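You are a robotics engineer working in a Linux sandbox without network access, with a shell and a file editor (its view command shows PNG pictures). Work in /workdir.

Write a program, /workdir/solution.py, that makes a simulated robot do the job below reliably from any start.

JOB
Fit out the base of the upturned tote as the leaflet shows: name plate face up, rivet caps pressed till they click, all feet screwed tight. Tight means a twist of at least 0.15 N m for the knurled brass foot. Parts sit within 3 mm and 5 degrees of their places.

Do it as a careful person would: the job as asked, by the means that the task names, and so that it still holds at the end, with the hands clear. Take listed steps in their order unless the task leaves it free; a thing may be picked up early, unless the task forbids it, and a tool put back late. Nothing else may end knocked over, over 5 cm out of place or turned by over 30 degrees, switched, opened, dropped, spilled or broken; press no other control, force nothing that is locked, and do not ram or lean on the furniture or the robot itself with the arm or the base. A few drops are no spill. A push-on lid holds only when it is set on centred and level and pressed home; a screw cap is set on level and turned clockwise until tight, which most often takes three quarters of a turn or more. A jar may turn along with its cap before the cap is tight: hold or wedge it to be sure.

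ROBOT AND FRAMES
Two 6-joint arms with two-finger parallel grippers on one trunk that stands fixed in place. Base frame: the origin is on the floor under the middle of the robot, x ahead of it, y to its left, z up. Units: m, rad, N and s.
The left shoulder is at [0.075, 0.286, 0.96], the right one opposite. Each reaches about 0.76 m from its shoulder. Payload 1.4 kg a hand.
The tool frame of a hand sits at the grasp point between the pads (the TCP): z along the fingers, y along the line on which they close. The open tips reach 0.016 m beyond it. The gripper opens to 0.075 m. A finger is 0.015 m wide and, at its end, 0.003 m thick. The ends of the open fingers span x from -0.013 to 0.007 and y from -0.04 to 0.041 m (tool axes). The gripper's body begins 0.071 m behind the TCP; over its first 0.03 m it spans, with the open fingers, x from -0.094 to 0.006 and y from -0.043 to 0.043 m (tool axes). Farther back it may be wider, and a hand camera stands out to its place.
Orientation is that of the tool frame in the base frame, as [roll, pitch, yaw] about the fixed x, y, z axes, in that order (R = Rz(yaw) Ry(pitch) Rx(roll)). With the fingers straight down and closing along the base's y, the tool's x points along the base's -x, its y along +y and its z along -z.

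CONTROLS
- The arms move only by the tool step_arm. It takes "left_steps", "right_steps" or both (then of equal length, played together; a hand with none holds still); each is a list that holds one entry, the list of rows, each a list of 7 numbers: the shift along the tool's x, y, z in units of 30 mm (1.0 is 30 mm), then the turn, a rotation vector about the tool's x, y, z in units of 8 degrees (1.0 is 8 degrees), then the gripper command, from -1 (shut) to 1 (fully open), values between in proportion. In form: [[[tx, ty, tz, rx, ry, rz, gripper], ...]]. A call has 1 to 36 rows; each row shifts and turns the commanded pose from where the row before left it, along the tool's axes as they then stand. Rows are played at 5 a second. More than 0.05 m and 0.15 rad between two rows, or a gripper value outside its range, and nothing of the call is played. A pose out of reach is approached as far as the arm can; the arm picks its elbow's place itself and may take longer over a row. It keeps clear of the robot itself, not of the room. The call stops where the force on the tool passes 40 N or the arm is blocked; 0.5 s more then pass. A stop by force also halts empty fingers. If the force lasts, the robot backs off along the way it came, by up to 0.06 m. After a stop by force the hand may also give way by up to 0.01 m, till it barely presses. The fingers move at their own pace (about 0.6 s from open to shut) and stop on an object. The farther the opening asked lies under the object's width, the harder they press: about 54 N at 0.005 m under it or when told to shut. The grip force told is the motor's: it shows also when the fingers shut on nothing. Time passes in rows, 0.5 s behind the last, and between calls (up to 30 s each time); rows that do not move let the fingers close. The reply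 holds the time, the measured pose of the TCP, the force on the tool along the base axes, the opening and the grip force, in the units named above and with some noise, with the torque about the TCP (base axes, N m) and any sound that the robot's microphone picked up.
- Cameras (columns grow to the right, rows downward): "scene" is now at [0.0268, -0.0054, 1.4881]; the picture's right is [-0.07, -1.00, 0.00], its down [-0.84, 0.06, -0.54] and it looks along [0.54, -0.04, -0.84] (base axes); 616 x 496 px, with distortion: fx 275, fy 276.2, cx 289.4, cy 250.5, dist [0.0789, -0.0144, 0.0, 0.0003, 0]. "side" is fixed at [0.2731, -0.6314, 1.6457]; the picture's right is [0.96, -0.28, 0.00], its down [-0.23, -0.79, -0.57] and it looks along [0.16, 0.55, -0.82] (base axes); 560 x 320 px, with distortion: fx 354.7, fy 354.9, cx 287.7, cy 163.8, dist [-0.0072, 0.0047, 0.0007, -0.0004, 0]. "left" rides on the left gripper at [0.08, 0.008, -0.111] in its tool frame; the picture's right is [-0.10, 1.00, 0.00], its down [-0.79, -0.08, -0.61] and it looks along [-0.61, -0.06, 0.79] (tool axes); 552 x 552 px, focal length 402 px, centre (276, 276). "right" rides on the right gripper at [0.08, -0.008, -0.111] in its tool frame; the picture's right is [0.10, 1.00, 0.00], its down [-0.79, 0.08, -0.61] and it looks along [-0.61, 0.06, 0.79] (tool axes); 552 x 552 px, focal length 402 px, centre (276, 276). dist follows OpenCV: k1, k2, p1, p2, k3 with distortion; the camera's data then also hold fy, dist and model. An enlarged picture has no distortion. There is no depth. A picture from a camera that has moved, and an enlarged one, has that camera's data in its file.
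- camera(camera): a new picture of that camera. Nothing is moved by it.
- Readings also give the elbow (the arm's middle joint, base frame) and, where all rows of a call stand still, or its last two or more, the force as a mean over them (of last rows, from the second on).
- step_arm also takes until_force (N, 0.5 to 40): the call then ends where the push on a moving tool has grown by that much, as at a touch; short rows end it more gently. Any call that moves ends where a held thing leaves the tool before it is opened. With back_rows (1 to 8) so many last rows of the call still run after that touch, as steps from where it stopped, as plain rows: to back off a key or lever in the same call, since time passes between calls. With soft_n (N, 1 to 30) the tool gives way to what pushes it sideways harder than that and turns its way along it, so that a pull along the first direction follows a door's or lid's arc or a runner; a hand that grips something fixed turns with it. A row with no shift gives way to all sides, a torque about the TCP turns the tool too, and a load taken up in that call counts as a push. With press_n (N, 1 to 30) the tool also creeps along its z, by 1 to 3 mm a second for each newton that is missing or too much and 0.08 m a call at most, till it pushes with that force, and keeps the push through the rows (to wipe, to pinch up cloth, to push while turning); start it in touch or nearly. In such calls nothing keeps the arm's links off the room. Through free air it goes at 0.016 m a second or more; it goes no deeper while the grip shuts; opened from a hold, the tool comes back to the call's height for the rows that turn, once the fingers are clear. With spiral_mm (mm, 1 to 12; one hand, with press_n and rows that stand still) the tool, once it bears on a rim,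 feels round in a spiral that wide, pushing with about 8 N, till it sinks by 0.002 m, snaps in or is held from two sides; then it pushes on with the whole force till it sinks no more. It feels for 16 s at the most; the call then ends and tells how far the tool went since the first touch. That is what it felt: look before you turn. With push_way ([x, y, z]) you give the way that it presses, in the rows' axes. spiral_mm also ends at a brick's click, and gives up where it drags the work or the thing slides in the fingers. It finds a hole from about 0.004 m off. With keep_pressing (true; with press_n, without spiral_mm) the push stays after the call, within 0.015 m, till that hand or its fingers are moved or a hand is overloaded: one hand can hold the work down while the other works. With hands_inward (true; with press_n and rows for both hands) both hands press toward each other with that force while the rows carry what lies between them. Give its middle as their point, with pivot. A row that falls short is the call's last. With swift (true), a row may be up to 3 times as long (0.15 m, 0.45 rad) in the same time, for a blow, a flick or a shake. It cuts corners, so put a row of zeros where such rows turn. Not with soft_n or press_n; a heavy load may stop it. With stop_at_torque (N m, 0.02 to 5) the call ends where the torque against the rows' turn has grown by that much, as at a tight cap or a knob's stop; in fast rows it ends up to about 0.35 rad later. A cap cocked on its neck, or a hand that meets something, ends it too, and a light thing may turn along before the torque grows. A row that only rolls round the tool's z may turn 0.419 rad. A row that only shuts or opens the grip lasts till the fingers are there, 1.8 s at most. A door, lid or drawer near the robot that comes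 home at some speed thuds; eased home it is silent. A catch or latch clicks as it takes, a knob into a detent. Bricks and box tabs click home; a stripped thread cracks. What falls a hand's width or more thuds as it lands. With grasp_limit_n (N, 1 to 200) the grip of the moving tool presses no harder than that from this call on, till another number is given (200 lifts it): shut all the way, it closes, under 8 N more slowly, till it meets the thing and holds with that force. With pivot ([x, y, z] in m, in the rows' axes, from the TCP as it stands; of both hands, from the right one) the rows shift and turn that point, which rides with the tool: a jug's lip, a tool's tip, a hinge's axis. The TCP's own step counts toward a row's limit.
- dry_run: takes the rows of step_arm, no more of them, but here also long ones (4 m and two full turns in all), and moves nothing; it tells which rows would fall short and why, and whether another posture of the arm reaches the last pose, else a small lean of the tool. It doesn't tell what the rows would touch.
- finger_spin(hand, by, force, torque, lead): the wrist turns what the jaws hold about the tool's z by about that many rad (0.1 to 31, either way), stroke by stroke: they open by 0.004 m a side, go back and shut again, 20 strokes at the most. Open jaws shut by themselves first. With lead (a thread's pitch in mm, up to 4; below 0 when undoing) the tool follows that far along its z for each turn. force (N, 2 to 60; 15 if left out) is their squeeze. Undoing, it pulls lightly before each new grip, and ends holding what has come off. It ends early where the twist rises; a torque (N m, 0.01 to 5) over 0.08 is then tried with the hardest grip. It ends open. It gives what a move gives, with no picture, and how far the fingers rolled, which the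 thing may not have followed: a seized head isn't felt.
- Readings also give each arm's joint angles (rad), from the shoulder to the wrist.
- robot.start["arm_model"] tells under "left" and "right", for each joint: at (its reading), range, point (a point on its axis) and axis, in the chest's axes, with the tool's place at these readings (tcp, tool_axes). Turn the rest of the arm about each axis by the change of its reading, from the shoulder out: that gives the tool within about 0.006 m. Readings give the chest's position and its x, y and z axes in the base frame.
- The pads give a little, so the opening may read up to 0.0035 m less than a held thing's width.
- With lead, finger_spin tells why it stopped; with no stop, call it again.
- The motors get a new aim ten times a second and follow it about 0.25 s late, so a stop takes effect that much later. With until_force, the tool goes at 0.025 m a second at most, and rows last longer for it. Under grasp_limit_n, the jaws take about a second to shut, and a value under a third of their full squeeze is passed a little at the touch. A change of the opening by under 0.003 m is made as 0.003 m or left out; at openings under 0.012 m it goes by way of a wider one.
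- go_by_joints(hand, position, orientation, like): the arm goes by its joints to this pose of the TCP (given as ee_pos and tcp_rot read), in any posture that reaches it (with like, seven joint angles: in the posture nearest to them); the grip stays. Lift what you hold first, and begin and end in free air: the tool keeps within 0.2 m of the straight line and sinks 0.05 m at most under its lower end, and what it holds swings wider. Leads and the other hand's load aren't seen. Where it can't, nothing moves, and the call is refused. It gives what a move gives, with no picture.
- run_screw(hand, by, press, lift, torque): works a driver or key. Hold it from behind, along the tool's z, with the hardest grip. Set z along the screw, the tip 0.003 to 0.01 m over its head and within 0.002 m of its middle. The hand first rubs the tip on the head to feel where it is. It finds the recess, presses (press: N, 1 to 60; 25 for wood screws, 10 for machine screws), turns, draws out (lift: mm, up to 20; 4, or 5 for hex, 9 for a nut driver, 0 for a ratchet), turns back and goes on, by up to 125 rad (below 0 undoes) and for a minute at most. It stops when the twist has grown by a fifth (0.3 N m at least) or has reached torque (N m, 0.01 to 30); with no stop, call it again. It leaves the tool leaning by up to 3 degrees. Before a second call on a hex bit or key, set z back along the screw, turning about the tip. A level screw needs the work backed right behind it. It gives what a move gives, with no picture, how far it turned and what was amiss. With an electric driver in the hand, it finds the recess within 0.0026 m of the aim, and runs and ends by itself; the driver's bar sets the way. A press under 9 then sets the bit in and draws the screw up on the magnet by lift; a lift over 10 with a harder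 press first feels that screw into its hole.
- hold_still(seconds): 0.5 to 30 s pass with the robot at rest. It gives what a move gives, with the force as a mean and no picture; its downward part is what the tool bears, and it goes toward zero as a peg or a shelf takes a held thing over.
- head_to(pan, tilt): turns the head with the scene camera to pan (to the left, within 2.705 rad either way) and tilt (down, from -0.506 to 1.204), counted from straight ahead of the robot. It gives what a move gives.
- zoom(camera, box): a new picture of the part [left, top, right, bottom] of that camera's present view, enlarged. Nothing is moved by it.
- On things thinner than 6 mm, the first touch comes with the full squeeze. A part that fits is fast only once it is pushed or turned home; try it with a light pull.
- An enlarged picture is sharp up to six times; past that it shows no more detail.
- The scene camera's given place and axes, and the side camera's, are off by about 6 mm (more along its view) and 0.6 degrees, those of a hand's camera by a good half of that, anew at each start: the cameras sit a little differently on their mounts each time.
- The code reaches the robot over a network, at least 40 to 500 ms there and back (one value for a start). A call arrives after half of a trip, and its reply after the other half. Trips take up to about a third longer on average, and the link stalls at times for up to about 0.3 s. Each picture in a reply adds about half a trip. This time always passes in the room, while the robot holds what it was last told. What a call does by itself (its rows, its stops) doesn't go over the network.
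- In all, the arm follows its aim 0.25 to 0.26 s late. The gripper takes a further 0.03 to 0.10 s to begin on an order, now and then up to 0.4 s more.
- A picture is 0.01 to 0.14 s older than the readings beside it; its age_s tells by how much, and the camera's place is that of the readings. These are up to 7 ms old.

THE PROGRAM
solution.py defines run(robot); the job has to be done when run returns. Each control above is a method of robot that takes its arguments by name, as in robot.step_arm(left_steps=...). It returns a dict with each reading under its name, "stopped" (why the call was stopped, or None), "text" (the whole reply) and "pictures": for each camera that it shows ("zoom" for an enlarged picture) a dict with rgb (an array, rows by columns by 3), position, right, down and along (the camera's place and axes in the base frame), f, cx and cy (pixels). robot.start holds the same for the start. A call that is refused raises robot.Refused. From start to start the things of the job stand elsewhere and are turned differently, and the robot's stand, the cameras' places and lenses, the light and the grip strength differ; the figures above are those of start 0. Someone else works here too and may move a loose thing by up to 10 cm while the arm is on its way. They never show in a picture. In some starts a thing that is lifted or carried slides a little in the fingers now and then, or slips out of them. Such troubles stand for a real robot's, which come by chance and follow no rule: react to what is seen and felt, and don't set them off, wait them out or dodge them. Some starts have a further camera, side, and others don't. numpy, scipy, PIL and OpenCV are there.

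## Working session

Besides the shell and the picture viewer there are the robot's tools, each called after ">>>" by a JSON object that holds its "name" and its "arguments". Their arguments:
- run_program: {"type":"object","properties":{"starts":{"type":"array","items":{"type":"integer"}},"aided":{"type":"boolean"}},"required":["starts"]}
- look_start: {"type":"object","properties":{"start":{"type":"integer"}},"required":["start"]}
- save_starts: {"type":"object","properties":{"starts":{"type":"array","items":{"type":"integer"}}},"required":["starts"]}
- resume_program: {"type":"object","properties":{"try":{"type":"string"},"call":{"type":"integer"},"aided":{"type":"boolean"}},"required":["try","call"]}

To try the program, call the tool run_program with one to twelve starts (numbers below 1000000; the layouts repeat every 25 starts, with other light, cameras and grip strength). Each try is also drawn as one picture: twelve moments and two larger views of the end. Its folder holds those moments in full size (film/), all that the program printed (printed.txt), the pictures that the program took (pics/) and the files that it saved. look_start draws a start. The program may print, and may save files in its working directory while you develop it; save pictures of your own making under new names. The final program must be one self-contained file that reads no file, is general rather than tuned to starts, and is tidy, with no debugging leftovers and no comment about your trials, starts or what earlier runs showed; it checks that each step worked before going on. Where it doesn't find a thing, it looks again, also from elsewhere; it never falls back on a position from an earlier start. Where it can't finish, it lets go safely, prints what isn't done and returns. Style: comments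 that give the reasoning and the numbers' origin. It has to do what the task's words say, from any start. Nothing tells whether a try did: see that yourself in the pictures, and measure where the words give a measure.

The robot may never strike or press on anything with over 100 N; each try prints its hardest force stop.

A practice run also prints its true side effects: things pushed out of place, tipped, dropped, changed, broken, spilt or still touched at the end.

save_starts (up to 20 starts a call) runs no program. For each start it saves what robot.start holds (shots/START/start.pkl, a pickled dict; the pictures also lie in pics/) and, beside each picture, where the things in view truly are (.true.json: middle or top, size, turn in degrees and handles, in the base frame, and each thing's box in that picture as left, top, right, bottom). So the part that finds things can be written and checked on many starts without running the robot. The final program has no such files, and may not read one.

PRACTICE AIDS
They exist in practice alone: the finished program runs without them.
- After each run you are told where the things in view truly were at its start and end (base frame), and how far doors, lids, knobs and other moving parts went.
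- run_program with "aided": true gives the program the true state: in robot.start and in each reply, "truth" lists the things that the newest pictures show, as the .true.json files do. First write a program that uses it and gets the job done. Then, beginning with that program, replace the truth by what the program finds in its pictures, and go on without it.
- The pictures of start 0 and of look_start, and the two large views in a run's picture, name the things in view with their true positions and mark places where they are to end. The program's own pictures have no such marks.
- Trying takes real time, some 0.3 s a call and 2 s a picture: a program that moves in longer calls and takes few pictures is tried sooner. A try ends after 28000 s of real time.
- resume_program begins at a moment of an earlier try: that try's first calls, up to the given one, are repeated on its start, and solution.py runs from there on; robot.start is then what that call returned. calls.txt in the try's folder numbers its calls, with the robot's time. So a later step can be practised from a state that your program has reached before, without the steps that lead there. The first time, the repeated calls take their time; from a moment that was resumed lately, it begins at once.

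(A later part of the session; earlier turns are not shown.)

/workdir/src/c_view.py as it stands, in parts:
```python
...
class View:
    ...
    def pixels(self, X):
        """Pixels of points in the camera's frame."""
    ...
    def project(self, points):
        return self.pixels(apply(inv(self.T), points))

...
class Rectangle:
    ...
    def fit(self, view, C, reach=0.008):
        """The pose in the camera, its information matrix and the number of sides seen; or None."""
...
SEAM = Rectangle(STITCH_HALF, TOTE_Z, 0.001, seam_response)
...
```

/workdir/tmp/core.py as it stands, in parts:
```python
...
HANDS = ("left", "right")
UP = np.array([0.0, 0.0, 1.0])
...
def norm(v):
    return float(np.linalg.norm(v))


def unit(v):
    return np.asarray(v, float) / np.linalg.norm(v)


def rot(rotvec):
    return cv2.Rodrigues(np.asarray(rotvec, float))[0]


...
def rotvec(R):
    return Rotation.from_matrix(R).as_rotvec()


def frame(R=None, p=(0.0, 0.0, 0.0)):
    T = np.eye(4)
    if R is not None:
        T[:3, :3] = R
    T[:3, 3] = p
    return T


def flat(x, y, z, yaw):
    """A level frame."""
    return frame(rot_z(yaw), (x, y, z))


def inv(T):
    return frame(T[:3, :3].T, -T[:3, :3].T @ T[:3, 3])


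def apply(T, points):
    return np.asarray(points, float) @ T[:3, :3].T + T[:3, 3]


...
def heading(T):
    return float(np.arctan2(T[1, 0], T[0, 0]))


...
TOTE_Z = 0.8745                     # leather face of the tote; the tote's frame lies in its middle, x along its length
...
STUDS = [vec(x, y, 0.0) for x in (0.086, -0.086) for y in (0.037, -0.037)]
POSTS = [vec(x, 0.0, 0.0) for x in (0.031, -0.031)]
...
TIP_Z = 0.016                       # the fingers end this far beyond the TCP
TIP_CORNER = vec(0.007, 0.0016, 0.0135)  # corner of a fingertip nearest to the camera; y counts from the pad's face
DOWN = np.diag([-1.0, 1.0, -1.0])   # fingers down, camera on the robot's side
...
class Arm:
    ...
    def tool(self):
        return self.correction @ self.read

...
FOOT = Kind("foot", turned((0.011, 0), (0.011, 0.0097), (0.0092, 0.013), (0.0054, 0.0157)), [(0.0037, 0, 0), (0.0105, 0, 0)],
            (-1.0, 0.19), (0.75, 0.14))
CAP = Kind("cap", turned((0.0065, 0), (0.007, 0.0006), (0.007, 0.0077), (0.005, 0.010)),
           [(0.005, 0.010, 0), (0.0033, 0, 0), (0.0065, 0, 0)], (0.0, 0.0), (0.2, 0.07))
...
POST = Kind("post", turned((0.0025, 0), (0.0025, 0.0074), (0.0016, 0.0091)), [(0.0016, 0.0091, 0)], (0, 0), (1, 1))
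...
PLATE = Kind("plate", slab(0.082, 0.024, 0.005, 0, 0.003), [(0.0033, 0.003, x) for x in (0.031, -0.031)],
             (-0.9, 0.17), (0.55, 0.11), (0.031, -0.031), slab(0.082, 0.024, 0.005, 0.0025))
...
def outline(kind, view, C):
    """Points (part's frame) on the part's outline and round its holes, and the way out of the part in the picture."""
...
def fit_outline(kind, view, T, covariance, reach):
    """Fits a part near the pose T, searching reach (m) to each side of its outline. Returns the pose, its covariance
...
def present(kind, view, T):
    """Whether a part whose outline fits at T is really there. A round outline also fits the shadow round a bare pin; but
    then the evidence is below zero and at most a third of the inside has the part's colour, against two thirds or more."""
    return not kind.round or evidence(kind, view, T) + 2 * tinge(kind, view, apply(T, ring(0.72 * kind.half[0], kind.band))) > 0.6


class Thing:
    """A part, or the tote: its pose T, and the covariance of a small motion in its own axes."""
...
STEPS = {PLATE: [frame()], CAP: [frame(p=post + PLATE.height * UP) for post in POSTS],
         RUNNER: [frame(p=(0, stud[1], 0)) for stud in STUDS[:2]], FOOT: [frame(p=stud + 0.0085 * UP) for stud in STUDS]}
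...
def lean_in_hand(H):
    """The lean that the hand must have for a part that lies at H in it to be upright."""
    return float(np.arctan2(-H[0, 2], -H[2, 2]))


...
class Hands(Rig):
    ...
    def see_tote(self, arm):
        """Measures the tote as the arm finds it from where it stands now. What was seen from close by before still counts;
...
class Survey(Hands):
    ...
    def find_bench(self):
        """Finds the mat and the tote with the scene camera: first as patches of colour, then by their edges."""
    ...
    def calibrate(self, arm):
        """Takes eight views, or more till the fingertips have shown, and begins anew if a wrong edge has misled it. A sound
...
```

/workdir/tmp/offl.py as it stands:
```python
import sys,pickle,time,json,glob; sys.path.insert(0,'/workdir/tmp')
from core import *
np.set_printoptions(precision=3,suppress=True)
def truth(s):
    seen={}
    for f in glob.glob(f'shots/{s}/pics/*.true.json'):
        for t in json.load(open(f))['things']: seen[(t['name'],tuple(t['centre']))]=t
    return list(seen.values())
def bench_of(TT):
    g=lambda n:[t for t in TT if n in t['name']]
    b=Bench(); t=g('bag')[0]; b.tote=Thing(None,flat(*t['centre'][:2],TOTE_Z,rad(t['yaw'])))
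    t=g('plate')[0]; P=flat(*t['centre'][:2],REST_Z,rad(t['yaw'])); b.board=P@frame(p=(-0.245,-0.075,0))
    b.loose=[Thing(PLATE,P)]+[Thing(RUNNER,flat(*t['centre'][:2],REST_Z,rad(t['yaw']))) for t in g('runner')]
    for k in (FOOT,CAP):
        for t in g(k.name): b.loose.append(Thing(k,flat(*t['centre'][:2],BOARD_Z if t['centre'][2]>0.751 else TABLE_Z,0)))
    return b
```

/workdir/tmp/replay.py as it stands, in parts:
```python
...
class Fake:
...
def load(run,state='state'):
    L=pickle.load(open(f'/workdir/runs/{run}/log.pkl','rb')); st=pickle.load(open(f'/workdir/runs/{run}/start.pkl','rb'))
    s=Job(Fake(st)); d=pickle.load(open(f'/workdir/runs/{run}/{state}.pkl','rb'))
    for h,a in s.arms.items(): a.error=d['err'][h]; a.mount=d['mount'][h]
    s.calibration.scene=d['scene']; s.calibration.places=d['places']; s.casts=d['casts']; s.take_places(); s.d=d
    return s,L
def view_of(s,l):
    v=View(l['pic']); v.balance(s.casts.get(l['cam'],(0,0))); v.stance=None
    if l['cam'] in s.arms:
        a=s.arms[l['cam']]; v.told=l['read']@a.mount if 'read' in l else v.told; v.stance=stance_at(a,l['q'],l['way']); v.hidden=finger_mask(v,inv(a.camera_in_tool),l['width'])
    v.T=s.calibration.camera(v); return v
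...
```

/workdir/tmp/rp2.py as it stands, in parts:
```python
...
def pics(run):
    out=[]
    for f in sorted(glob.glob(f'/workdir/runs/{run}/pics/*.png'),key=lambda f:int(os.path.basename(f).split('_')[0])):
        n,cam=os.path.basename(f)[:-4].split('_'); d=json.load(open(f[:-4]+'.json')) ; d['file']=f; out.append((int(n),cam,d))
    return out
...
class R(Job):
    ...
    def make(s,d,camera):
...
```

View /workdir/tmp/o.png

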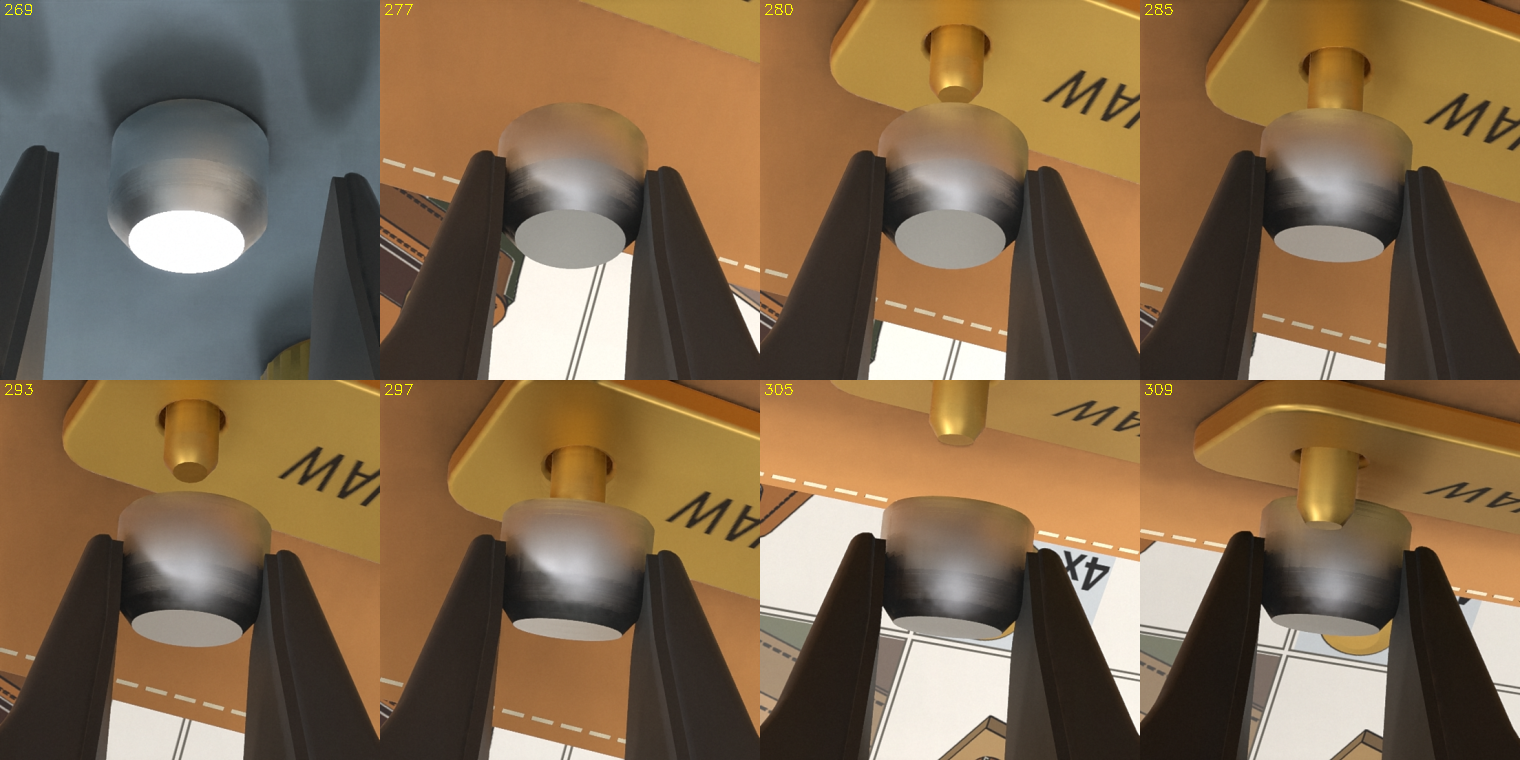

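```bash
cd /workdir && cat > tmp/rp3.py <<'E'
import sys; sys.path.insert(0,'/workdir/tmp')
from rp2 import *
def survey2(run,n):
    s=R(Fake(pickle.load(open(f'/workdir/shots/{n}/start.pkl','rb')))); s.P=[p for p in pics(run) if p[0]>0]; s.ALL={p[0]:p for p in s.P}
    s.find_bench()
    for a in s.arms.values():
        s.calibrate(a)
        print(a.hand,np.degrees(a.error[:10]).round(2),(a.error[10:13]*1000).round(1),np.degrees(a.error[13:]).round(2))
    return s
def get(s,n,hand,width):
    s.arms[hand].width=width; s.last=n
    return s.make(s.ALL[n][2],hand)
if __name__=='__main__':
    s=survey2(sys.argv[1],int(sys.argv[2])); s.P=None
    for v in s.calibration.views: v.rgb=v.blue=v.yellow=v.light=v.hidden=None
    s.robot=None; pickle.dump(s.__dict__,open(f'tmp/s{sys.argv[2]}.pkl','wb'))
E
python3 tmp/rp3.py 055_start19 19 2>&1 | tail -22; ls runs/055_start19/pics | grep png | sort -n | sed -n 30,110p | tr '\n' ' '
```

```text
9 bench [(0, 4), (1, 4)] [[426.0, -38.0, -1570.8], [549.0, -56.2, -1562.8]]
15 view [(0, 3)] False 2.1
19 view [(0, 3)] False 3.3
23 view [(0, 3)] False 3.3
27 view [(0, 2), (1, 2)] False 3.6
31 view [(0, 2), (1, 3)] False 3.0
35 view [(0, 2)] True 3.8
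39 view [(0, 1), (1, 3)] False 3.2
43 view [(0, 2), (1, 3)] False 3.1
left [-0.42  0.54 -1.32 -0.93 -0.76  0.8   0.01  0.08  0.63 -0.11] [ 0.1  0.5 -3.6] [-0.56  0.47 -0.36]
50 view [(0, 3)] False 2.0
55 view [(0, 3)] True 2.7
59 view [(0, 2)] False 2.9
63 view [(0, 1), (1, 4)] False 3.4
67 view [(0, 3), (1, 2)] True 3.4
71 view [(0, 2), (1, 2)] False 4.1
74 view [(0, 2), (1, 3)] True 3.9
78 view [(0, 3), (1, 3)] False 3.7
right [-1.65  0.61  1.03  0.25 -1.64  3.11 -0.02 -0.35  1.15 -0.12] [ 0.7 -1.   2.2] [ 0.27  0.08 -0.23]
096_left.png 101_zoom.png 106_zoom.png 111_zoom.png 112_zoom.png 116_zoom.png 119_zoom.png 123_zoom.png 127_right.png 132_scene.png 133_zoom.png 137_right.png 142_scene.png 143_zoom.png 144_zoom.png 147_right.png 151_right.png 153_right.png 155_right.png 160_right.png 163_right.png 169_right.png 172_right.png 178_right.png 183_zoom.png 185_zoom.png 187_zoom.png 192_zoom.png 196_right.png 197_zoom.png 199_right.png 200_zoom.png 205_right.png 206_zoom.png 209_right.png 210_zoom.png 213_right.png 214_zoom.png 217_right.png 218_zoom.png 224_right.png 225_zoom.png 228_right.png 229_zoom.png 233_right.png 234_zoom.png 237_right.png 238_zoom.png 244_right.png 248_right.png 258_right.png 263_zoom.png 266_zoom.png 269_zoom.png 272_zoom.png 276_right.png 277_zoom.png 279_right.png 280_zoom.png 284_right.png 285_zoom.png 292_right.png 293_zoom.png 296_right.png 297_zoom.png 304_right.png 305_zoom.png 308_right.png 309_zoom.png 316_right.png 317_zoom.png 320_right.png 321_zoom.png 324_right.png 325_zoom.png 329_right.png 330_zoom.png 333_right.png 334_zoom.png 340_right.png 341_zoom.png 
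```

```bash
cd /workdir && cat > tmp/rp4.py <<'E'
import sys; sys.path.insert(0,'/workdir/tmp')
from rp3 import *
s=R.__new__(R); s.__dict__=pickle.load(open('tmp/s19.pkl','rb')); b=s.bench; a=s.arms['right']
b.fitted=[(PLATE,frame())]
def series(nums,seat,n0):
    v=get(s,n0,'right',0.0125); tool=v.T@inv(a.camera_in_tool)
    part=Thing(CAP,frame(DOWN,(0,0,TIP_Z+0.002)),0.003,0.003,0.3,0.3)
    best=max((fit_outline(CAP,v,tool@frame(rot([0,l,0])@DOWN,(0,0,TIP_Z+0.002)),part.covariance,0.005) for l in (-.3,0,.3)),key=lambda f:f[2])
    H=inv(tool)@best[0]; s.last_eye=None
    for n in nums:
        s.P=[s.ALL[n]]; a.width=0.0125
        s.held=Thing(CAP,H); s.H=H
        view=s.see_tote(a); cov=b.tote.covariance
        z=get(s,n+1,'right',0.0125); z.T=view.T; tool=z.T@inv(a.camera_in_tool)
        loose=Thing(CAP,H,0.002,0.002,0.1,0.1); T,c,share=fit_outline(CAP,z,tool@H,loose.covariance,0.002)
        for _ in range(2): T,c,share=fit_outline(CAP,z,T,loose.covariance,0.002)
        H=inv(tool)@T
        eye=z.T[:3,3]; post=b.tote.T@seat
        p=Thing(POST,post@frame(p=(0,0,-PLATE.height)),0.004,0.004,0.01,0.0); Tp,cp,sp=fit_outline(POST,z,p.T,p.covariance,0.002)
        sight=unit(T[:3,3]-eye); fw=unit(sight*(1,1,0))
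        print(n,'H',(H[:3,3]*1000).round(1),'lean',round(np.degrees(lean_in_hand(H)),1),'share',round(share,2),'dist',round(norm(T[:3,3]-eye)*1000,1),
              'beyond',round((T[:3,3]-post[:3,3])@fw*1000,1),'over',round((T[2,3]-b.tote.T[2,3])*1000,1),'elev',round(np.degrees(np.arcsin(-sight[2]))),
              '| post',round(sp,2),round((Tp[:3,3]-p.T[:3,3])@sight*1000,1),'tote sd',round(np.sqrt((b.tote.T[:3,:3].T@sight)@cov[:3,:3]@(b.tote.T[:3,:3].T@sight))*1000,2),(b.tote.T[:3,3]*1000).round(1))
seats=STEPS[CAP]; print([ (b.tote.T@x)[:2,3] for x in seats])
series([196,199,205,209,213,217,224,228,233,237],seats[1],192)
b.fitted.append((CAP,seats[1]))
series([276,279,284,292,296,304,308,316,320,324,329,333],seats[0],272)
E
python3 tmp/rp4.py
```

```text
[array([ 0.55 , -0.103]), array([ 0.55 , -0.041])]
196 first right [4.0, 4.0, 4.0] [[-1.5, -1.5, 1.0], [-1.6, -1.8, 1.2], [-1.4, -1.3, 0.8]]
196 H [ 7.1 -0.2 16.4] lean 26.4 share 1.0 dist 145.6 beyond -1.9 over 31.5 elev 30 | post 0.0 0.0 tote sd 0.39 [548.6 -73.6 875.5]
199 H [ 7.2 -0.2 16.1] lean 26.2 share 1.0 dist 145.3 beyond -3.9 over 13.5 elev 31 | post 0.96 -6.6 tote sd 0.38 [549.6 -74.3 875.6]
205 H [ 7.3 -0.2 16. ] lean 26.3 share 1.0 dist 145.1 beyond -1.3 over 14.1 elev 31 | post 0.76 0.2 tote sd 0.17 [548.3 -74.1 876.4]
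209 H [ 8.7 -0.3 14.8] lean 37.5 share 1.0 dist 143.4 beyond -1.2 over 12.2 elev 30 | post 0.81 1.4 tote sd 0.31 [548.5 -73.6 875.8]
213 H [ 8.7 -0.3 14.8] lean 37.5 share 1.0 dist 143.4 beyond -5.6 over 15.0 elev 30 | post 0.83 0.2 tote sd 0.35 [548.  -72.2 876.4]
217 H [ 9.3 -0.4 14.1] lean 43.5 share 1.0 dist 142.5 beyond -5.1 over 11.7 elev 29 | post 0.81 -0.5 tote sd 0.38 [548.2 -72.5 876. ]
224 H [ 9.5 -0.3 13.9] lean 43.7 share 1.0 dist 142.3 beyond -3.4 over 15.7 elev 18 | post 0.98 1.2 tote sd 0.14 [548.7 -74.3 875.7]
228 H [ 9.4 -0.4 14. ] lean 43.8 share 0.96 dist 142.4 beyond 0.4 over 11.0 elev 16 | post 0.93 1.7 tote sd 0.13 [548.1 -74.1 875.3]
233 H [ 9.5 -0.3 13.9] lean 43.8 share 0.96 dist 142.2 beyond -4.7 over 14.7 elev 17 | post 0.98 1.2 tote sd 0.36 [548.7 -74.  875.7]
237 H [ 9.2 -0.3 14.6] lean 55.2 share 1.0 dist 143.0 beyond -3.3 over 8.9 elev 17 | post 0.76 2.1 tote sd 0.4 [548.7 -73.7 875.3]
276 first right [6.0, 6.0, 6.0] [[-0.4, 0.0, 0.4], [-0.8, 0.1, 1.1], [-0.3, 0.0, 0.3]]
276 H [ 6.7 -0.1 16.4] lean 25.2 share 0.98 dist 145.8 beyond -1.0 over 30.9 elev 35 | post 0.0 0.0 tote sd 0.18 [548.3 -73.7 875.7]
279 H [ 6.7 -0.1 16.2] lean 25.0 share 1.0 dist 145.6 beyond -2.9 over 16.6 elev 35 | post 0.94 -1.8 tote sd 0.17 [548.6 -73.4 875.8]
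284 H [ 8.5  0.1 14.7] lean 38.0 share 1.0 dist 143.4 beyond -2.7 over 12.3 elev 34 | post 0.85 -1.3 tote sd 0.19 [548.5 -73.5 875.7]
292 H [ 8.4  0.1 14.8] lean 38.1 share 1.0 dist 143.6 beyond -4.2 over 17.4 elev 35 | post 0.95 -0.9 tote sd 0.15 [548.9 -73.6 875.8]
296 H [ 9.4  0.1 13.6] lean 46.4 share 1.0 dist 142.0 beyond -4.6 over 11.5 elev 34 | post 0.79 -0.2 tote sd 0.13 [549.1 -75.  875.8]
304 H [ 9.8 -0.  12.7] lean 44.7 share 1.0 dist 141.1 beyond -2.9 over 16.5 elev 15 | post 0.94 0.4 tote sd 0.15 [549.5 -74.5 875.1]
308 H [ 8.7  1.2 11.6] lean 45.0 share 0.79 dist 140.7 beyond 0.6 over 9.4 elev 13 | post 0.82 -0.6 tote sd 0.26 [549.3 -73.  874.2]
316 H [ 9.9  0.4 12.4] lean 44.7 share 1.0 dist 140.8 beyond -2.9 over 14.7 elev 14 | post 0.91 0.2 tote sd 0.33 [549.8 -74.4 874.9]
320 H [ 9.6  0.2 13.3] lean 46.8 share 1.0 dist 141.7 beyond -1.3 over 15.0 elev 16 | post 0.96 -0.0 tote sd 0.35 [549.4 -72.9 874.6]
324 H [ 9.4  0.2 13.7] lean 47.0 share 1.0 dist 142.2 beyond 2.4 over 6.2 elev 16 | post 0.94 -3.5 tote sd 0.41 [549.7 -74.8 874.8]
329 H [ 9.7  0.2 13.2] lean 46.4 share 1.0 dist 141.6 beyond -1.8 over 15.6 elev 14 | post 0.92 0.1 tote sd 0.37 [550.1 -74.  874.3]
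333 H [ 9.1  0.3 14.2] lean 46.6 share 0.98 dist 142.7 beyond 2.5 over 4.6 elev 14 | post 0.96 0.2 tote sd 0.21 [549.7 -74.2 874.1]
```

```bash
cd /workdir && python3 - <<'E'
import sys; sys.path.insert(0,'tmp')
from offl import *
for n in range(20):
    d={}
    for t in truth(n):
        if t['tilt'] in (0,180): d.setdefault(t['name'].split()[-1],set()).add(tuple(t['size']))
    print(n,{k:[tuple(round(x*1000) for x in s) for s in v] for k,v in sorted(d.items())})
E
```

```text
0 {'bag': [(270, 156, 138)], 'board': [(740, 300, 17)], 'cap': [(14, 13, 10)], 'foot': [(22, 21, 16)], 'plate': [(82, 24, 3)], 'runner': [(204, 26, 5)]}
1 {'bag': [(270, 156, 138)], 'cap': [(14, 13, 10)], 'foot': [(22, 21, 16)], 'plate': [(82, 24, 3)], 'runner': [(204, 26, 5)]}
2 {'bag': [(270, 156, 138)], 'board': [(740, 300, 17)], 'cap': [(14, 13, 10)], 'foot': [(22, 21, 16)], 'plate': [(82, 24, 3)], 'runner': [(204, 26, 5)]}
3 {'bag': [(270, 156, 138)], 'board': [(740, 300, 17)], 'cap': [(14, 13, 10)], 'foot': [(22, 21, 16)], 'plate': [(82, 24, 3)], 'runner': [(204, 26, 5)]}
4 {'bag': [(270, 156, 138)], 'board': [(740, 300, 17)], 'cap': [(14, 13, 10)], 'foot': [(22, 21, 16)], 'plate': [(82, 24, 3)], 'runner': [(204, 26, 5)]}
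5 {'bag': [(270, 156, 138)], 'board': [(740, 300, 17)], 'cap': [(14, 13, 10)], 'foot': [(22, 21, 16)], 'plate': [(82, 24, 3)], 'runner': [(204, 26, 5)]}
6 {'bag': [(270, 156, 138)], 'board': [(740, 300, 17)], 'cap': [(14, 13, 10)], 'foot': [(22, 21, 16)], 'plate': [(82, 24, 3)], 'runner': [(204, 26, 5)]}
7 {'bag': [(270, 156, 138)], 'board': [(740, 300, 17)], 'cap': [(14, 13, 10)], 'foot': [(22, 21, 16)], 'plate': [(82, 24, 3)], 'runner': [(204, 26, 5)]}
8 {'bag': [(270, 156, 138)], 'board': [(740, 300, 17)], 'cap': [(14, 13, 10)], 'foot': [(22, 21, 16)], 'plate': [(82, 24, 3)], 'runner': [(204, 26, 5)]}
9 {'bag': [(270, 156, 138)], 'board': [(740, 300, 17)], 'cap': [(14, 13, 10)], 'foot': [(22, 21, 16)], 'plate': [(82, 24, 3)], 'runner': [(204, 26, 5)]}
10 {'bag': [(270, 156, 138)], 'board': [(740, 300, 17)], 'cap': [(14, 13, 10)], 'foot': [(22, 21, 16)], 'leaflet': [(420, 193, 265)], 'plate': [(82, 24, 3)], 'runner': [(204, 26, 5)]}
11 {'bag': [(270, 156, 138)], 'cap': [(14, 13, 10)], 'foot': [(22, 21, 16)], 'plate': [(82, 24, 3)], 'runner': [(204, 26, 5)]}
12 {'bag': [(270, 156, 138)], 'cap': [(14, 13, 10)], 'foot': [(22, 21, 16)], 'plate': [(82, 24, 3)], 'runner': [(204, 26, 5)]}
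13 {'bag': [(270, 156, 138)], 'board': [(740, 300, 17)], 'cap': [(14, 13, 10)], 'foot': [(22, 21, 16)], 'plate': [(82, 24, 3)], 'runner': [(204, 26, 5)]}
14 {'bag': [(270, 156, 138)], 'board': [(740, 300, 17)], 'cap': [(14, 13, 10)], 'foot': [(22, 21, 16)], 'plate': [(82, 24, 3)], 'runner': [(204, 26, 5)]}
15 {'bag': [(270, 156, 138)], 'board': [(740, 300, 17)], 'cap': [(14, 13, 10)], 'foot': [(22, 21, 16)], 'plate': [(82, 24, 3)], 'runner': [(204, 26, 5)]}
16 {'bag': [(270, 156, 138)], 'board': [(740, 300, 17)], 'cap': [(14, 13, 10)], 'foot': [(22, 21, 16)], 'plate': [(82, 24, 3)], 'runner': [(204, 26, 5)]}
17 {'bag': [(270, 156, 138)], 'board': [(740, 300, 17)], 'cap': [(14, 13, 10)], 'foot': [(22, 21, 16)], 'plate': [(82, 24, 3)], 'runner': [(204, 26, 5)]}
18 {'bag': [(270, 156, 138)], 'board': [(740, 300, 17)], 'cap': [(14, 13, 10)], 'foot': [(22, 21, 16)], 'plate': [(82, 24, 3)], 'runner': [(204, 26, 5)]}
19 {'bag': [(270, 156, 138)], 'board': [(740, 300, 17)], 'cap': [(14, 13, 10)], 'foot': [(22, 21, 16)], 'plate': [(82, 24, 3)], 'runner': [(204, 26, 5)]}
```

```bash
cd /workdir && cat > tmp/rp5.py <<'E'
import sys; sys.path.insert(0,'/workdir/tmp')
from rp3 import *
def draw(kind,view,T,img=None,col=(0,255,0),k=1):
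    img=cv2.resize(view.rgb[...,::-1],None,fx=k,fy=k,interpolation=cv2.INTER_CUBIC) if img is None else img
    C=inv(view.T)@T
    for u,v in np.clip((view.pixels(apply(C,outline(kind,view,C)[0]))+0.5)*k-0.5,-1e4,1e4): cv2.circle(img,(int(u*16),int(v*16)),24,col,-1,cv2.LINE_AA,4)
    return img
if __name__=='__main__':
  s=R.__new__(R); s.__dict__=pickle.load(open('tmp/s19.pkl','rb')); b=s.bench; a=s.arms['right']
  ims=[]
  for n in (269,280,309):
    v=get(s,n,'right',0.0125 if n>269 else 0.024); tool=v.T@inv(a.camera_in_tool); print(v.f,v.centre,v.rgb.shape)
    part=Thing(CAP,frame(DOWN,(0,0,TIP_Z+0.002)),0.003,0.003,0.3,0.3)
    best=max((fit_outline(CAP,v,tool@frame(rot([0,l,0])@DOWN,(0,0,TIP_Z+0.002)),part.covariance,0.005) for l in (-.6,-.3,0,.3,.6)),key=lambda f:f[2])
    T=best[0]
    for _ in range(3): T,c,sh=fit_outline(CAP,v,T,part.covariance,0.002)
    H=inv(tool)@T; print(n,H[:3,3]*1000,np.degrees(lean_in_hand(H)),sh, 'dist',norm(T[:3,3]-v.T[:3,3]))
    img=draw(CAP,v,T)
    for side in (-1,1):
        u,w=v.project(apply(tool,TIP_CORNER*(1,side,1)+(0,side*a.width/2,0))); cv2.circle(img,(int(u),int(w)),4,(0,0,255),-1)
    ims.append(cv2.resize(img,(500,500)))
  cv2.imwrite('tmp/o.png',np.hstack(ims))
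E
python3 tmp/rp5.py; cat runs/055_start19/pics/279_right.json; echo; cat runs/055_start19/pics/280_zoom.json
```

```text
2411.0 [263.5 527.5] (552, 552, 3)
269 [ 6.83  -0.358 16.28 ] 24.617185881025087 0.9861111111111112 dist 0.1456110777791928
2310.5 [264.  514.1] (552, 552, 3)
280 [-4.07   3.037 19.211] 44.17496180757268 0.875 dist 0.15399477906801734
2286.7 [261.3 511.7] (552, 552, 3)
309 [ 5.654 -0.62  16.217] 33.27477335436194 0.8571428571428571 dist 0.1461312287188238
{"position": [0.4336, -0.1504, 0.9765], "right": [-0.4706, 0.878, -0.087], "down": [0.3629, 0.2824, 0.888], "along": [0.8043, 0.3863, -0.4516], "f": 401.8, "cx": 276.0, "cy": 276.0, "age_s": 0.034}
{"position": [0.4336, -0.1504, 0.9765], "right": [-0.4707, 0.878, -0.087], "down": [0.363, 0.2825, 0.888], "along": [0.8042, 0.3863, -0.4516], "f": 2310.5, "cx": 264.5, "cy": 514.6, "age_s": 0.038}
```

View /workdir/tmp/o.png

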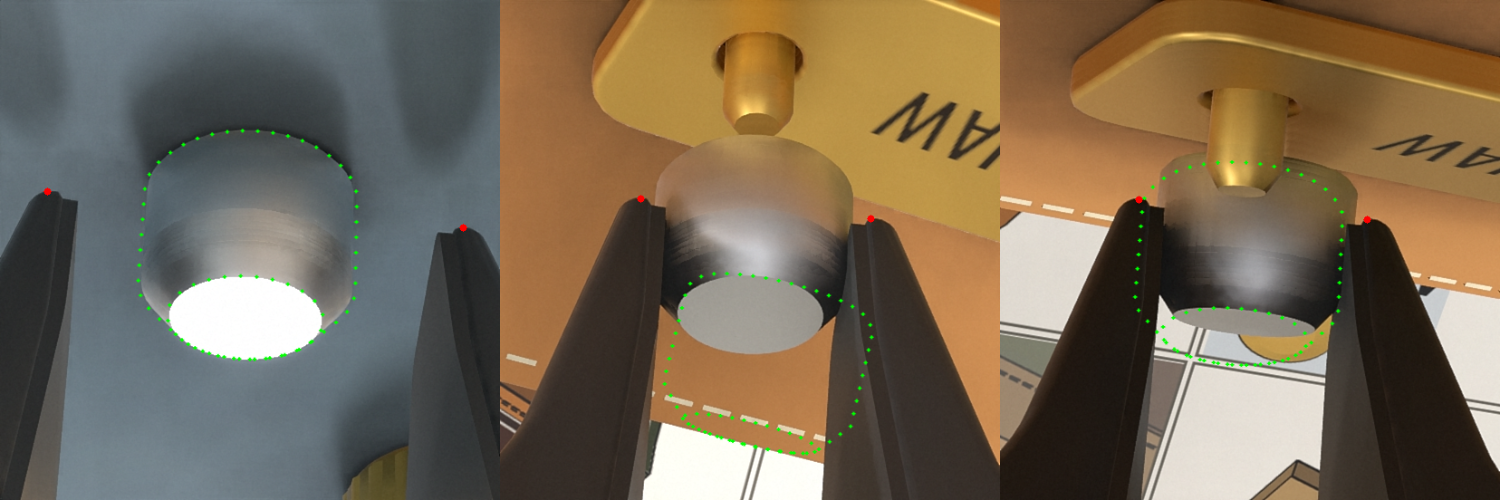

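```bash
cd /workdir && python3 - <<'E'
s=open('tmp/rp4.py').read()
s=s.replace("from rp3 import *","from rp3 import *\nfrom rp5 import draw\nIMS={}")
s=s.replace("        sight=unit(","        img=draw(CAP,z,T); draw(POST,z,p.T,img,(255,0,0)); draw(PLATE,z,b.tote.T,img,(255,0,255)); img[z.hidden>0]//=2; IMS[n]=img\n        sight=unit(")
s+="\ncv2.imwrite('tmp/o.png',np.vstack([np.hstack([IMS[n] for n in r]) for r in ((279,284,296),(304,320,333))]))\n"
open('tmp/rp4b.py','w').write(s)
E
python3 tmp/rp4b.py >/dev/null
```

```text
(no output)
```

View /workdir/tmp/o.png

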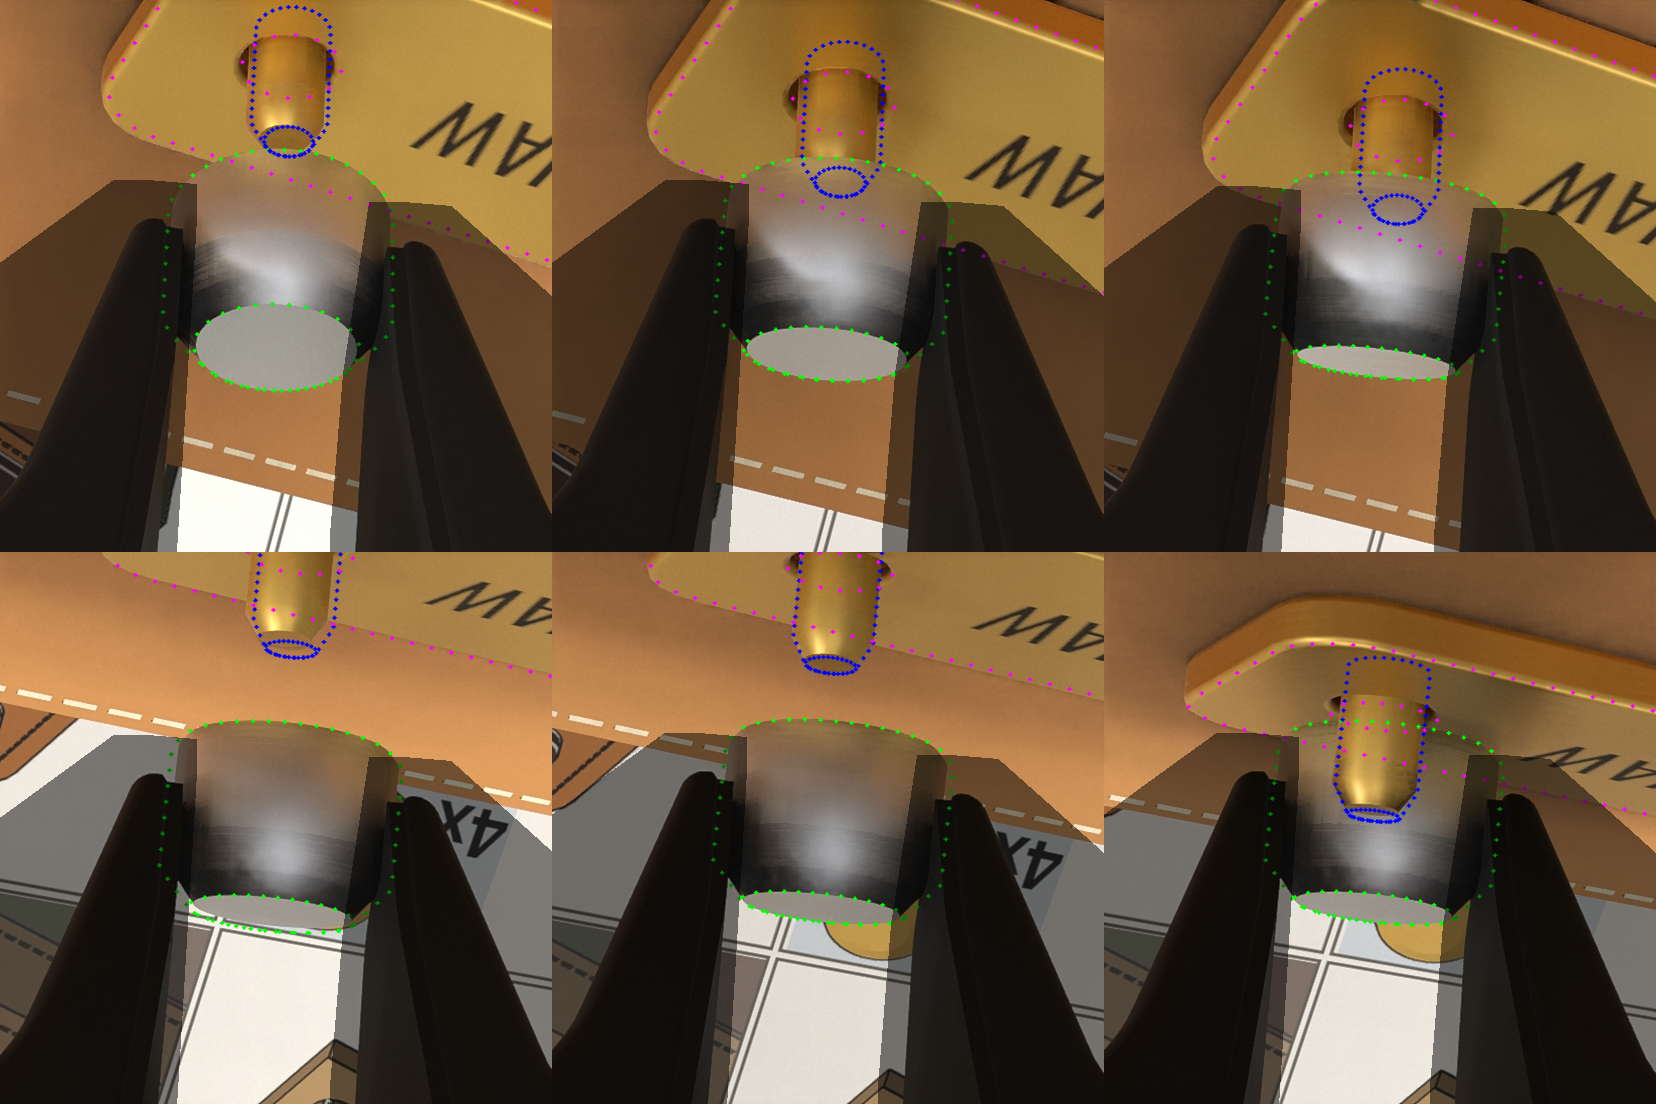

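```bash
cd /workdir && cat > tmp/rp6.py <<'E'
import sys; sys.path.insert(0,'/workdir/tmp')
from rp3 import *
from rp5 import draw
s=R.__new__(R); s.__dict__=pickle.load(open('tmp/s19.pkl','rb')); b=s.bench; a=s.arms['right']
seats=STEPS[CAP]; b.fitted=[(PLATE,frame()),(CAP,seats[1])]; T0=flat(0.549,-0.074,TOTE_Z+0.001,heading(b.tote.T)); ims=[]
def free(kind,z,T,sight,tilt=0.005):
    R=T[:3,:3].T; cov=np.zeros((6,6)); cov[:3,:3]=R@(0.002**2*np.eye(3)+0.02**2*np.outer(sight,sight))@R.T; cov[3:,3:]=np.eye(3)*tilt**2
    X=T
    for _ in range(3): X,c,sh=fit_outline(kind,z,X,cov,0.002)
    return X,np.sqrt((R@sight)@c[:3,:3]@(R@sight)),sh
for n,w in ((276,.0125),(279,.0125),(292,.0125),(304,.0125),(320,.0125),(340,.024),(356,.024),(369,.075)):
    b.tote=Thing(None,T0); s.last_eye=None; s.P=[s.ALL[n]]; a.width=w; s.held=None
    v=s.see_tote(a); eye=v.T[:3,3]; post=b.tote.T@frame(p=POSTS[0]); sight=unit(post[:3,3]-eye)
    seam=SEAM.fit(v,inv(v.T)@b.tote.T); P=v.T@seam[0]@frame(p=POSTS[0])
    out=f'{n} dist {norm(post[:3,3]-eye)*1000:.1f} elev {np.degrees(np.arcsin(-sight[2])):.0f} seam sides {seam[2]} {(P-post)[:3,3]@sight*1000:.1f} tilt {np.degrees(rotvec(P[:3,:3]@T0[:3,:3].T)).round(1)}'
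    z=get(s,n+1,'right',w); z.T=v.T
    X,sd,sh=free(POST,z,post,sight); out+=f' | post {(X-post)[:3,3]@sight*1000:.1f}+-{sd*1000:.1f} {sh:.2f}'; img=draw(POST,z,X,None,(255,0,0))
    if n>=340:
        cap=flat(*(post[:3,3]+(0.009,0.005,0.003)),0)
        X,sd,sh=free(CAP,z,cap,sight); out+=f' | cap {(X-cap)[:3,3]@sight*1000:.1f}+-{sd*1000:.1f} {sh:.2f} at {((X-post)[:3,3]*1000).round(1)}'; draw(CAP,z,X,img)
    c2=b.tote.T@seats[1]; X,sd,sh=free(CAP,v,c2,unit(c2[:3,3]-eye)); out+=f' | cap2 {(X-c2)[:3,3]@unit(c2[:3,3]-eye)*1000:.1f}+-{sd*1000:.1f} {sh:.2f}'
    print(out); ims.append(cv2.resize(img,(380,380)))
cv2.imwrite('tmp/o.png',np.vstack([np.hstack(ims[:4]),np.hstack(ims[4:])]))
E
python3 tmp/rp6.py | grep -v first
```

```text
276 dist 166.4 elev 44 seam sides 4 0.0 tilt [ 0.  -0.3 -0.1] | post 0.0+-20.1 0.00 | cap2 -6.5+-1.0 1.00
279 dist 158.0 elev 39 seam sides 4 0.0 tilt [ 0.1 -0.4  0. ] | post -3.9+-1.8 0.96 | cap2 -7.4+-1.0 1.00
292 dist 157.3 elev 39 seam sides 4 -0.2 tilt [ 0.1 -0.3  0. ] | post -1.1+-1.8 0.95 | cap2 -7.8+-1.0 1.00
304 dist 148.7 elev 21 seam sides 3 -0.9 tilt [-0.5  0.4 -0.6] | post 0.9+-2.9 0.92 | cap2 3.3+-1.6 0.78
320 dist 146.9 elev 21 seam sides 3 -1.2 tilt [-0.5  0.5 -0.7] | post 0.9+-2.8 0.96 | cap2 -6.3+-1.1 0.94
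340 dist 151.9 elev 25 seam sides 4 -0.0 tilt [-0.4  0.  -0.3] | post 0.7+-1.4 0.99 | cap -3.5+-0.9 1.00 at [6.2 2.9 4.1] | cap2 -7.5+-1.1 1.00
356 dist 169.0 elev 38 seam sides 3 0.1 tilt [-0.2 -0.2 -0.2] | post -1.2+-1.7 0.94 | cap -5.4+-0.9 0.97 at [4.5 4.6 6.2] | cap2 -5.8+-0.9 0.97
369 dist 210.6 elev 49 seam sides 4 0.2 tilt [-0.1 -0.2  0.2] | post -6.3+-2.2 0.93 | cap -5.2+-0.9 1.00 at [5.5 3.5 6.7] | cap2 -0.9+-1.5 0.90
```

View /workdir/tmp/o.png

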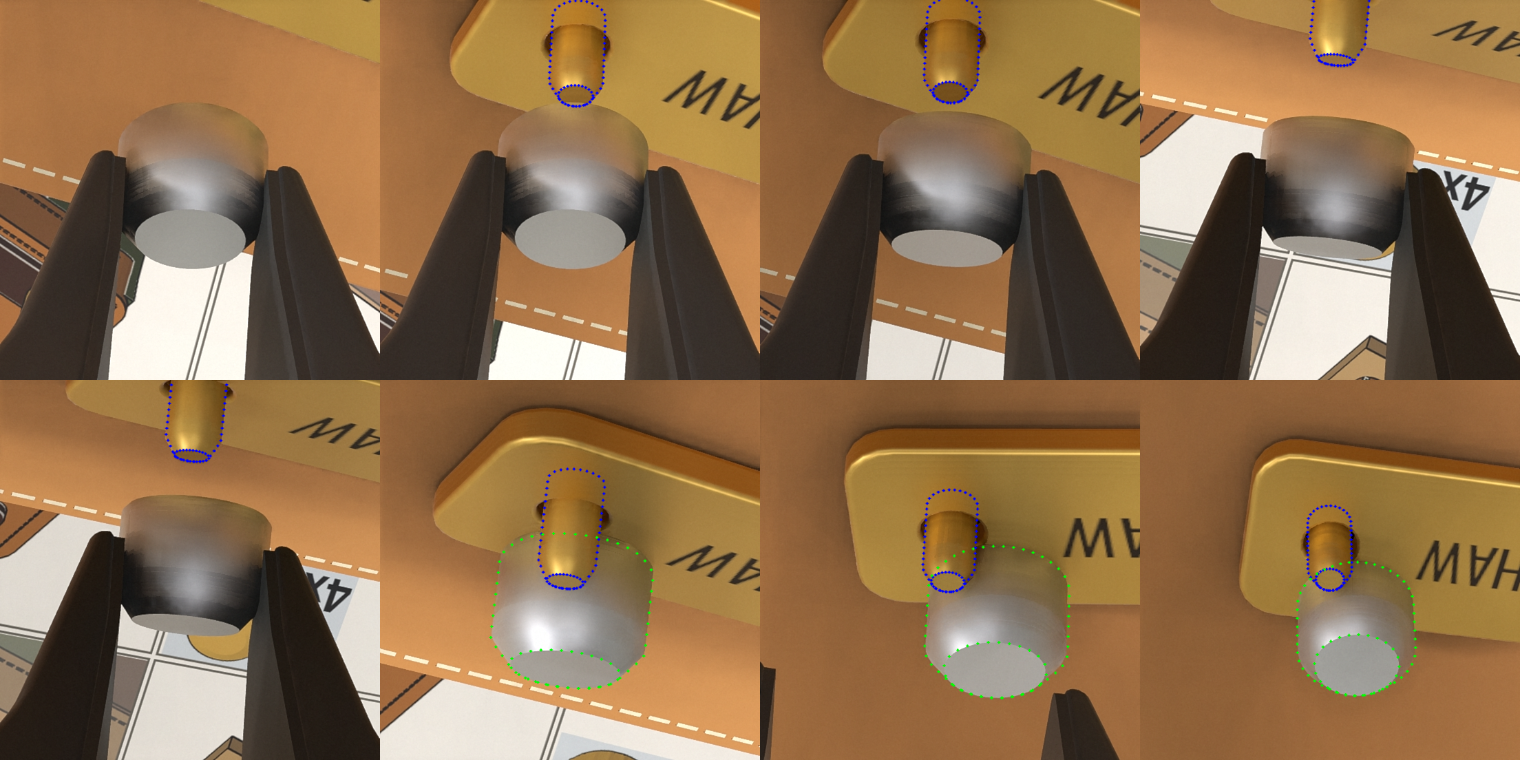

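```bash
cd /workdir && ls -d runs/04[0-9]*/log.pkl | tr '\n' ' '; cat > tmp/capb.py <<'E'
import sys; sys.path.insert(0,'/workdir/tmp')
from replay import *
def free(kind,z,T,sight,tilt=0.005):
    R=T[:3,:3].T; cov=np.zeros((6,6)); cov[:3,:3]=R@(0.001**2*np.eye(3)+0.02**2*np.outer(sight,sight))@R.T; cov[3:,3:]=np.eye(3)*tilt**2
    X=T
    for _ in range(3): X,c,sh=fit_outline(kind,z,X,cov,0.002)
    return X,np.sqrt((R@sight)@c[:3,:3]@(R@sight)),sh
for run in sys.argv[1:]:
    try: s,L=load(run)
    except Exception as e: print(run,'x'); continue
    res={}; k=0
    for l,nx in zip(L,L[1:]):
        if l['cam'] not in HANDS or l['box'] is not None or nx['tote'] is None: continue
        if sum('cap' in t['name'] and t['centre'][2]>0.88 for t in l['truth'])<1: continue
        k+=1
        if k%3: continue
        v=view_of(s,l); v.T=l['T']; seam=SEAM.fit(v,inv(v.T)@nx['tote'])
        if not seam or seam[2]<4: continue
        T=v.T@seam[0]
        for kind,seats in ((CAP,STEPS[CAP]),(FOOT,[frame(p=p+0.005*UP) for p in STUDS])):
          for at in seats:
            c=T@at; d=norm(c[:3,3]-v.T[:3,3]); sight=unit(c[:3,3]-v.T[:3,3])
            if d>0.2: continue
            X,sd,sh=free(kind,v,c,sight)
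            e=(X-c)[:3,3]
            if sh>0.95 and sd<0.0015 and norm(e-(e@sight)*sight)<0.001: res.setdefault((l['cam'],kind.name),[]).append(e@sight/d*100)
    print(run,{k:(len(v),round(np.median(v),1),round(np.std(v),1)) for k,v in sorted(res.items())},flush=True)
E
timeout 550 python3 tmp/capb.py $(ls -d runs/04[3-9]*/log.pkl | cut -d/ -f2)
```

```text
runs/040_start10/log.pkl runs/041_start10/log.pkl runs/042_start0/log.pkl runs/042_start9/log.pkl runs/043_start0/log.pkl runs/044_start0/log.pkl runs/044_start3/log.pkl runs/045_start2/log.pkl runs/045_start3/log.pkl runs/046_start1/log.pkl runs/046_start3/log.pkl runs/047_start3/log.pkl runs/047_start5/log.pkl runs/048_start3/log.pkl runs/048_start8/log.pkl runs/049_start3/log.pkl runs/049_start8/log.pkl 043_start0 x
044_start0 {}
044_start3 {('right', 'cap'): (3, np.float64(-5.1), np.float64(0.2))}
045_start2 {}
045_start3 {}
046_start1 {}
046_start3 {}
047_start3 {}
047_start5 {}
048_start3 {}
048_start8 {}
049_start3 {('right', 'cap'): (1, np.float64(-4.6), np.float64(0.0))}
049_start8 {}
```

```bash
cd /workdir && python3 - <<'E'
s=open('tmp/capb.py').read()
s=s.replace("        if sum('cap' in t['name'] and t['centre'][2]>0.88 for t in l['truth'])<1: continue\n","")
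s=s.replace("if k%3: continue","if k%2: continue").replace("seam[2]<4","seam[2]<3").replace("sh>0.95 and sd<0.0015 and norm(e-(e@sight)*sight)<0.001","sh>0.9 and sd<0.002 and norm(e-(e@sight)*sight)<0.0015 and present(kind,v,X)")
s=s.replace("round(np.median(v),1),round(np.std(v),1)","round(float(np.median(v)),1),round(float(np.std(v)),1)")
open('tmp/capb.py','w').write(s)
E
(timeout 550 python3 tmp/capb.py 049_start3 048_start8 047_start5 042_start9 > tmp/c1.txt 2>&1 &) ; timeout 550 python3 tmp/capb.py 049_start8 046_start1 045_start2 044_start0 040_start10; sleep 20; cat tmp/c1.txt
```

```text
049_start8 {('right', 'cap'): (3, -1.6, 0.9)}
046_start1 {('left', 'cap'): (1, -3.4, 0.0), ('right', 'cap'): (4, -1.7, 0.5), ('right', 'foot'): (1, 0.1, 0.0)}
045_start2 {('right', 'cap'): (5, -3.9, 0.9), ('right', 'foot'): (2, -2.1, 1.9)}
044_start0 {('right', 'cap'): (2, -3.9, 0.4)}
040_start10 x
049_start3 {('right', 'cap'): (3, -4.6, 0.6), ('right', 'foot'): (3, -0.9, 0.2)}
048_start8 {('right', 'cap'): (1, -1.4, 0.0)}
047_start5 {('right', 'cap'): (4, -3.2, 0.7)}
042_start9 {('right', 'cap'): (3, -1.5, 0.9)}
```

```bash
cd /workdir && cat > tmp/capc.py <<'E'
"""collects zooms of a held cap or foot that is on its pin (last look before a release at a seat)"""
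import sys,glob; sys.path.insert(0,'/workdir/tmp')
from replay import *
out=[]
for f in sorted(glob.glob('runs/0[34]*/log.pkl')):
    run=f.split('/')[1]
    try:
        L=pickle.load(open(f,'rb'))
    except Exception as e: continue
    for i,(l,nx) in enumerate(zip(L,L[1:])):
        if l['cam'] not in HANDS or l['box'] is None or l.get('H') is None or nx.get('H') is not None or l['tote'] is None or 'cast' not in l: continue
        kind='cap' if l['width']<0.016 else 'foot'
        tool=l['T']@l['M']; P=inv(l['tote'])@tool@l['H']
        pins=POSTS if kind=='cap' else STUDS; pin=min(pins,key=lambda p:norm(p[:2]-P[:2,3]))
        if norm(pin[:2]-P[:2,3])>0.006 or P[2,3]>0.014: continue
        out.append(dict(run=run,kind=kind,pin=pin,l={k:v for k,v in l.items() if k!='truth'},plain={k:v for k,v in L[i-1].items() if k!='truth'}))
    print(run,len(out),flush=True)
pickle.dump(out,open('tmp/onpin.pkl','wb'))
E
timeout 570 python3 tmp/capc.py | tail -40 | tr '\n' ';'
```

```text
030_start0 0;030_start1 0;030_start7 2;032_start6 2;032_start7 2;033_start6 4;033_start7 8;036_start6 16;036_start7 18;039_start10 24;039_start4 30;040_start10 30;041_start10 30;042_start0 32;042_start9 38;043_start0 38;044_start0 44;044_start3 49;045_start2 55;045_start3 60;046_start1 67;046_start3 67;047_start3 68;047_start5 74;048_start3 76;048_start8 77;049_start3 83;049_start8 89;
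```

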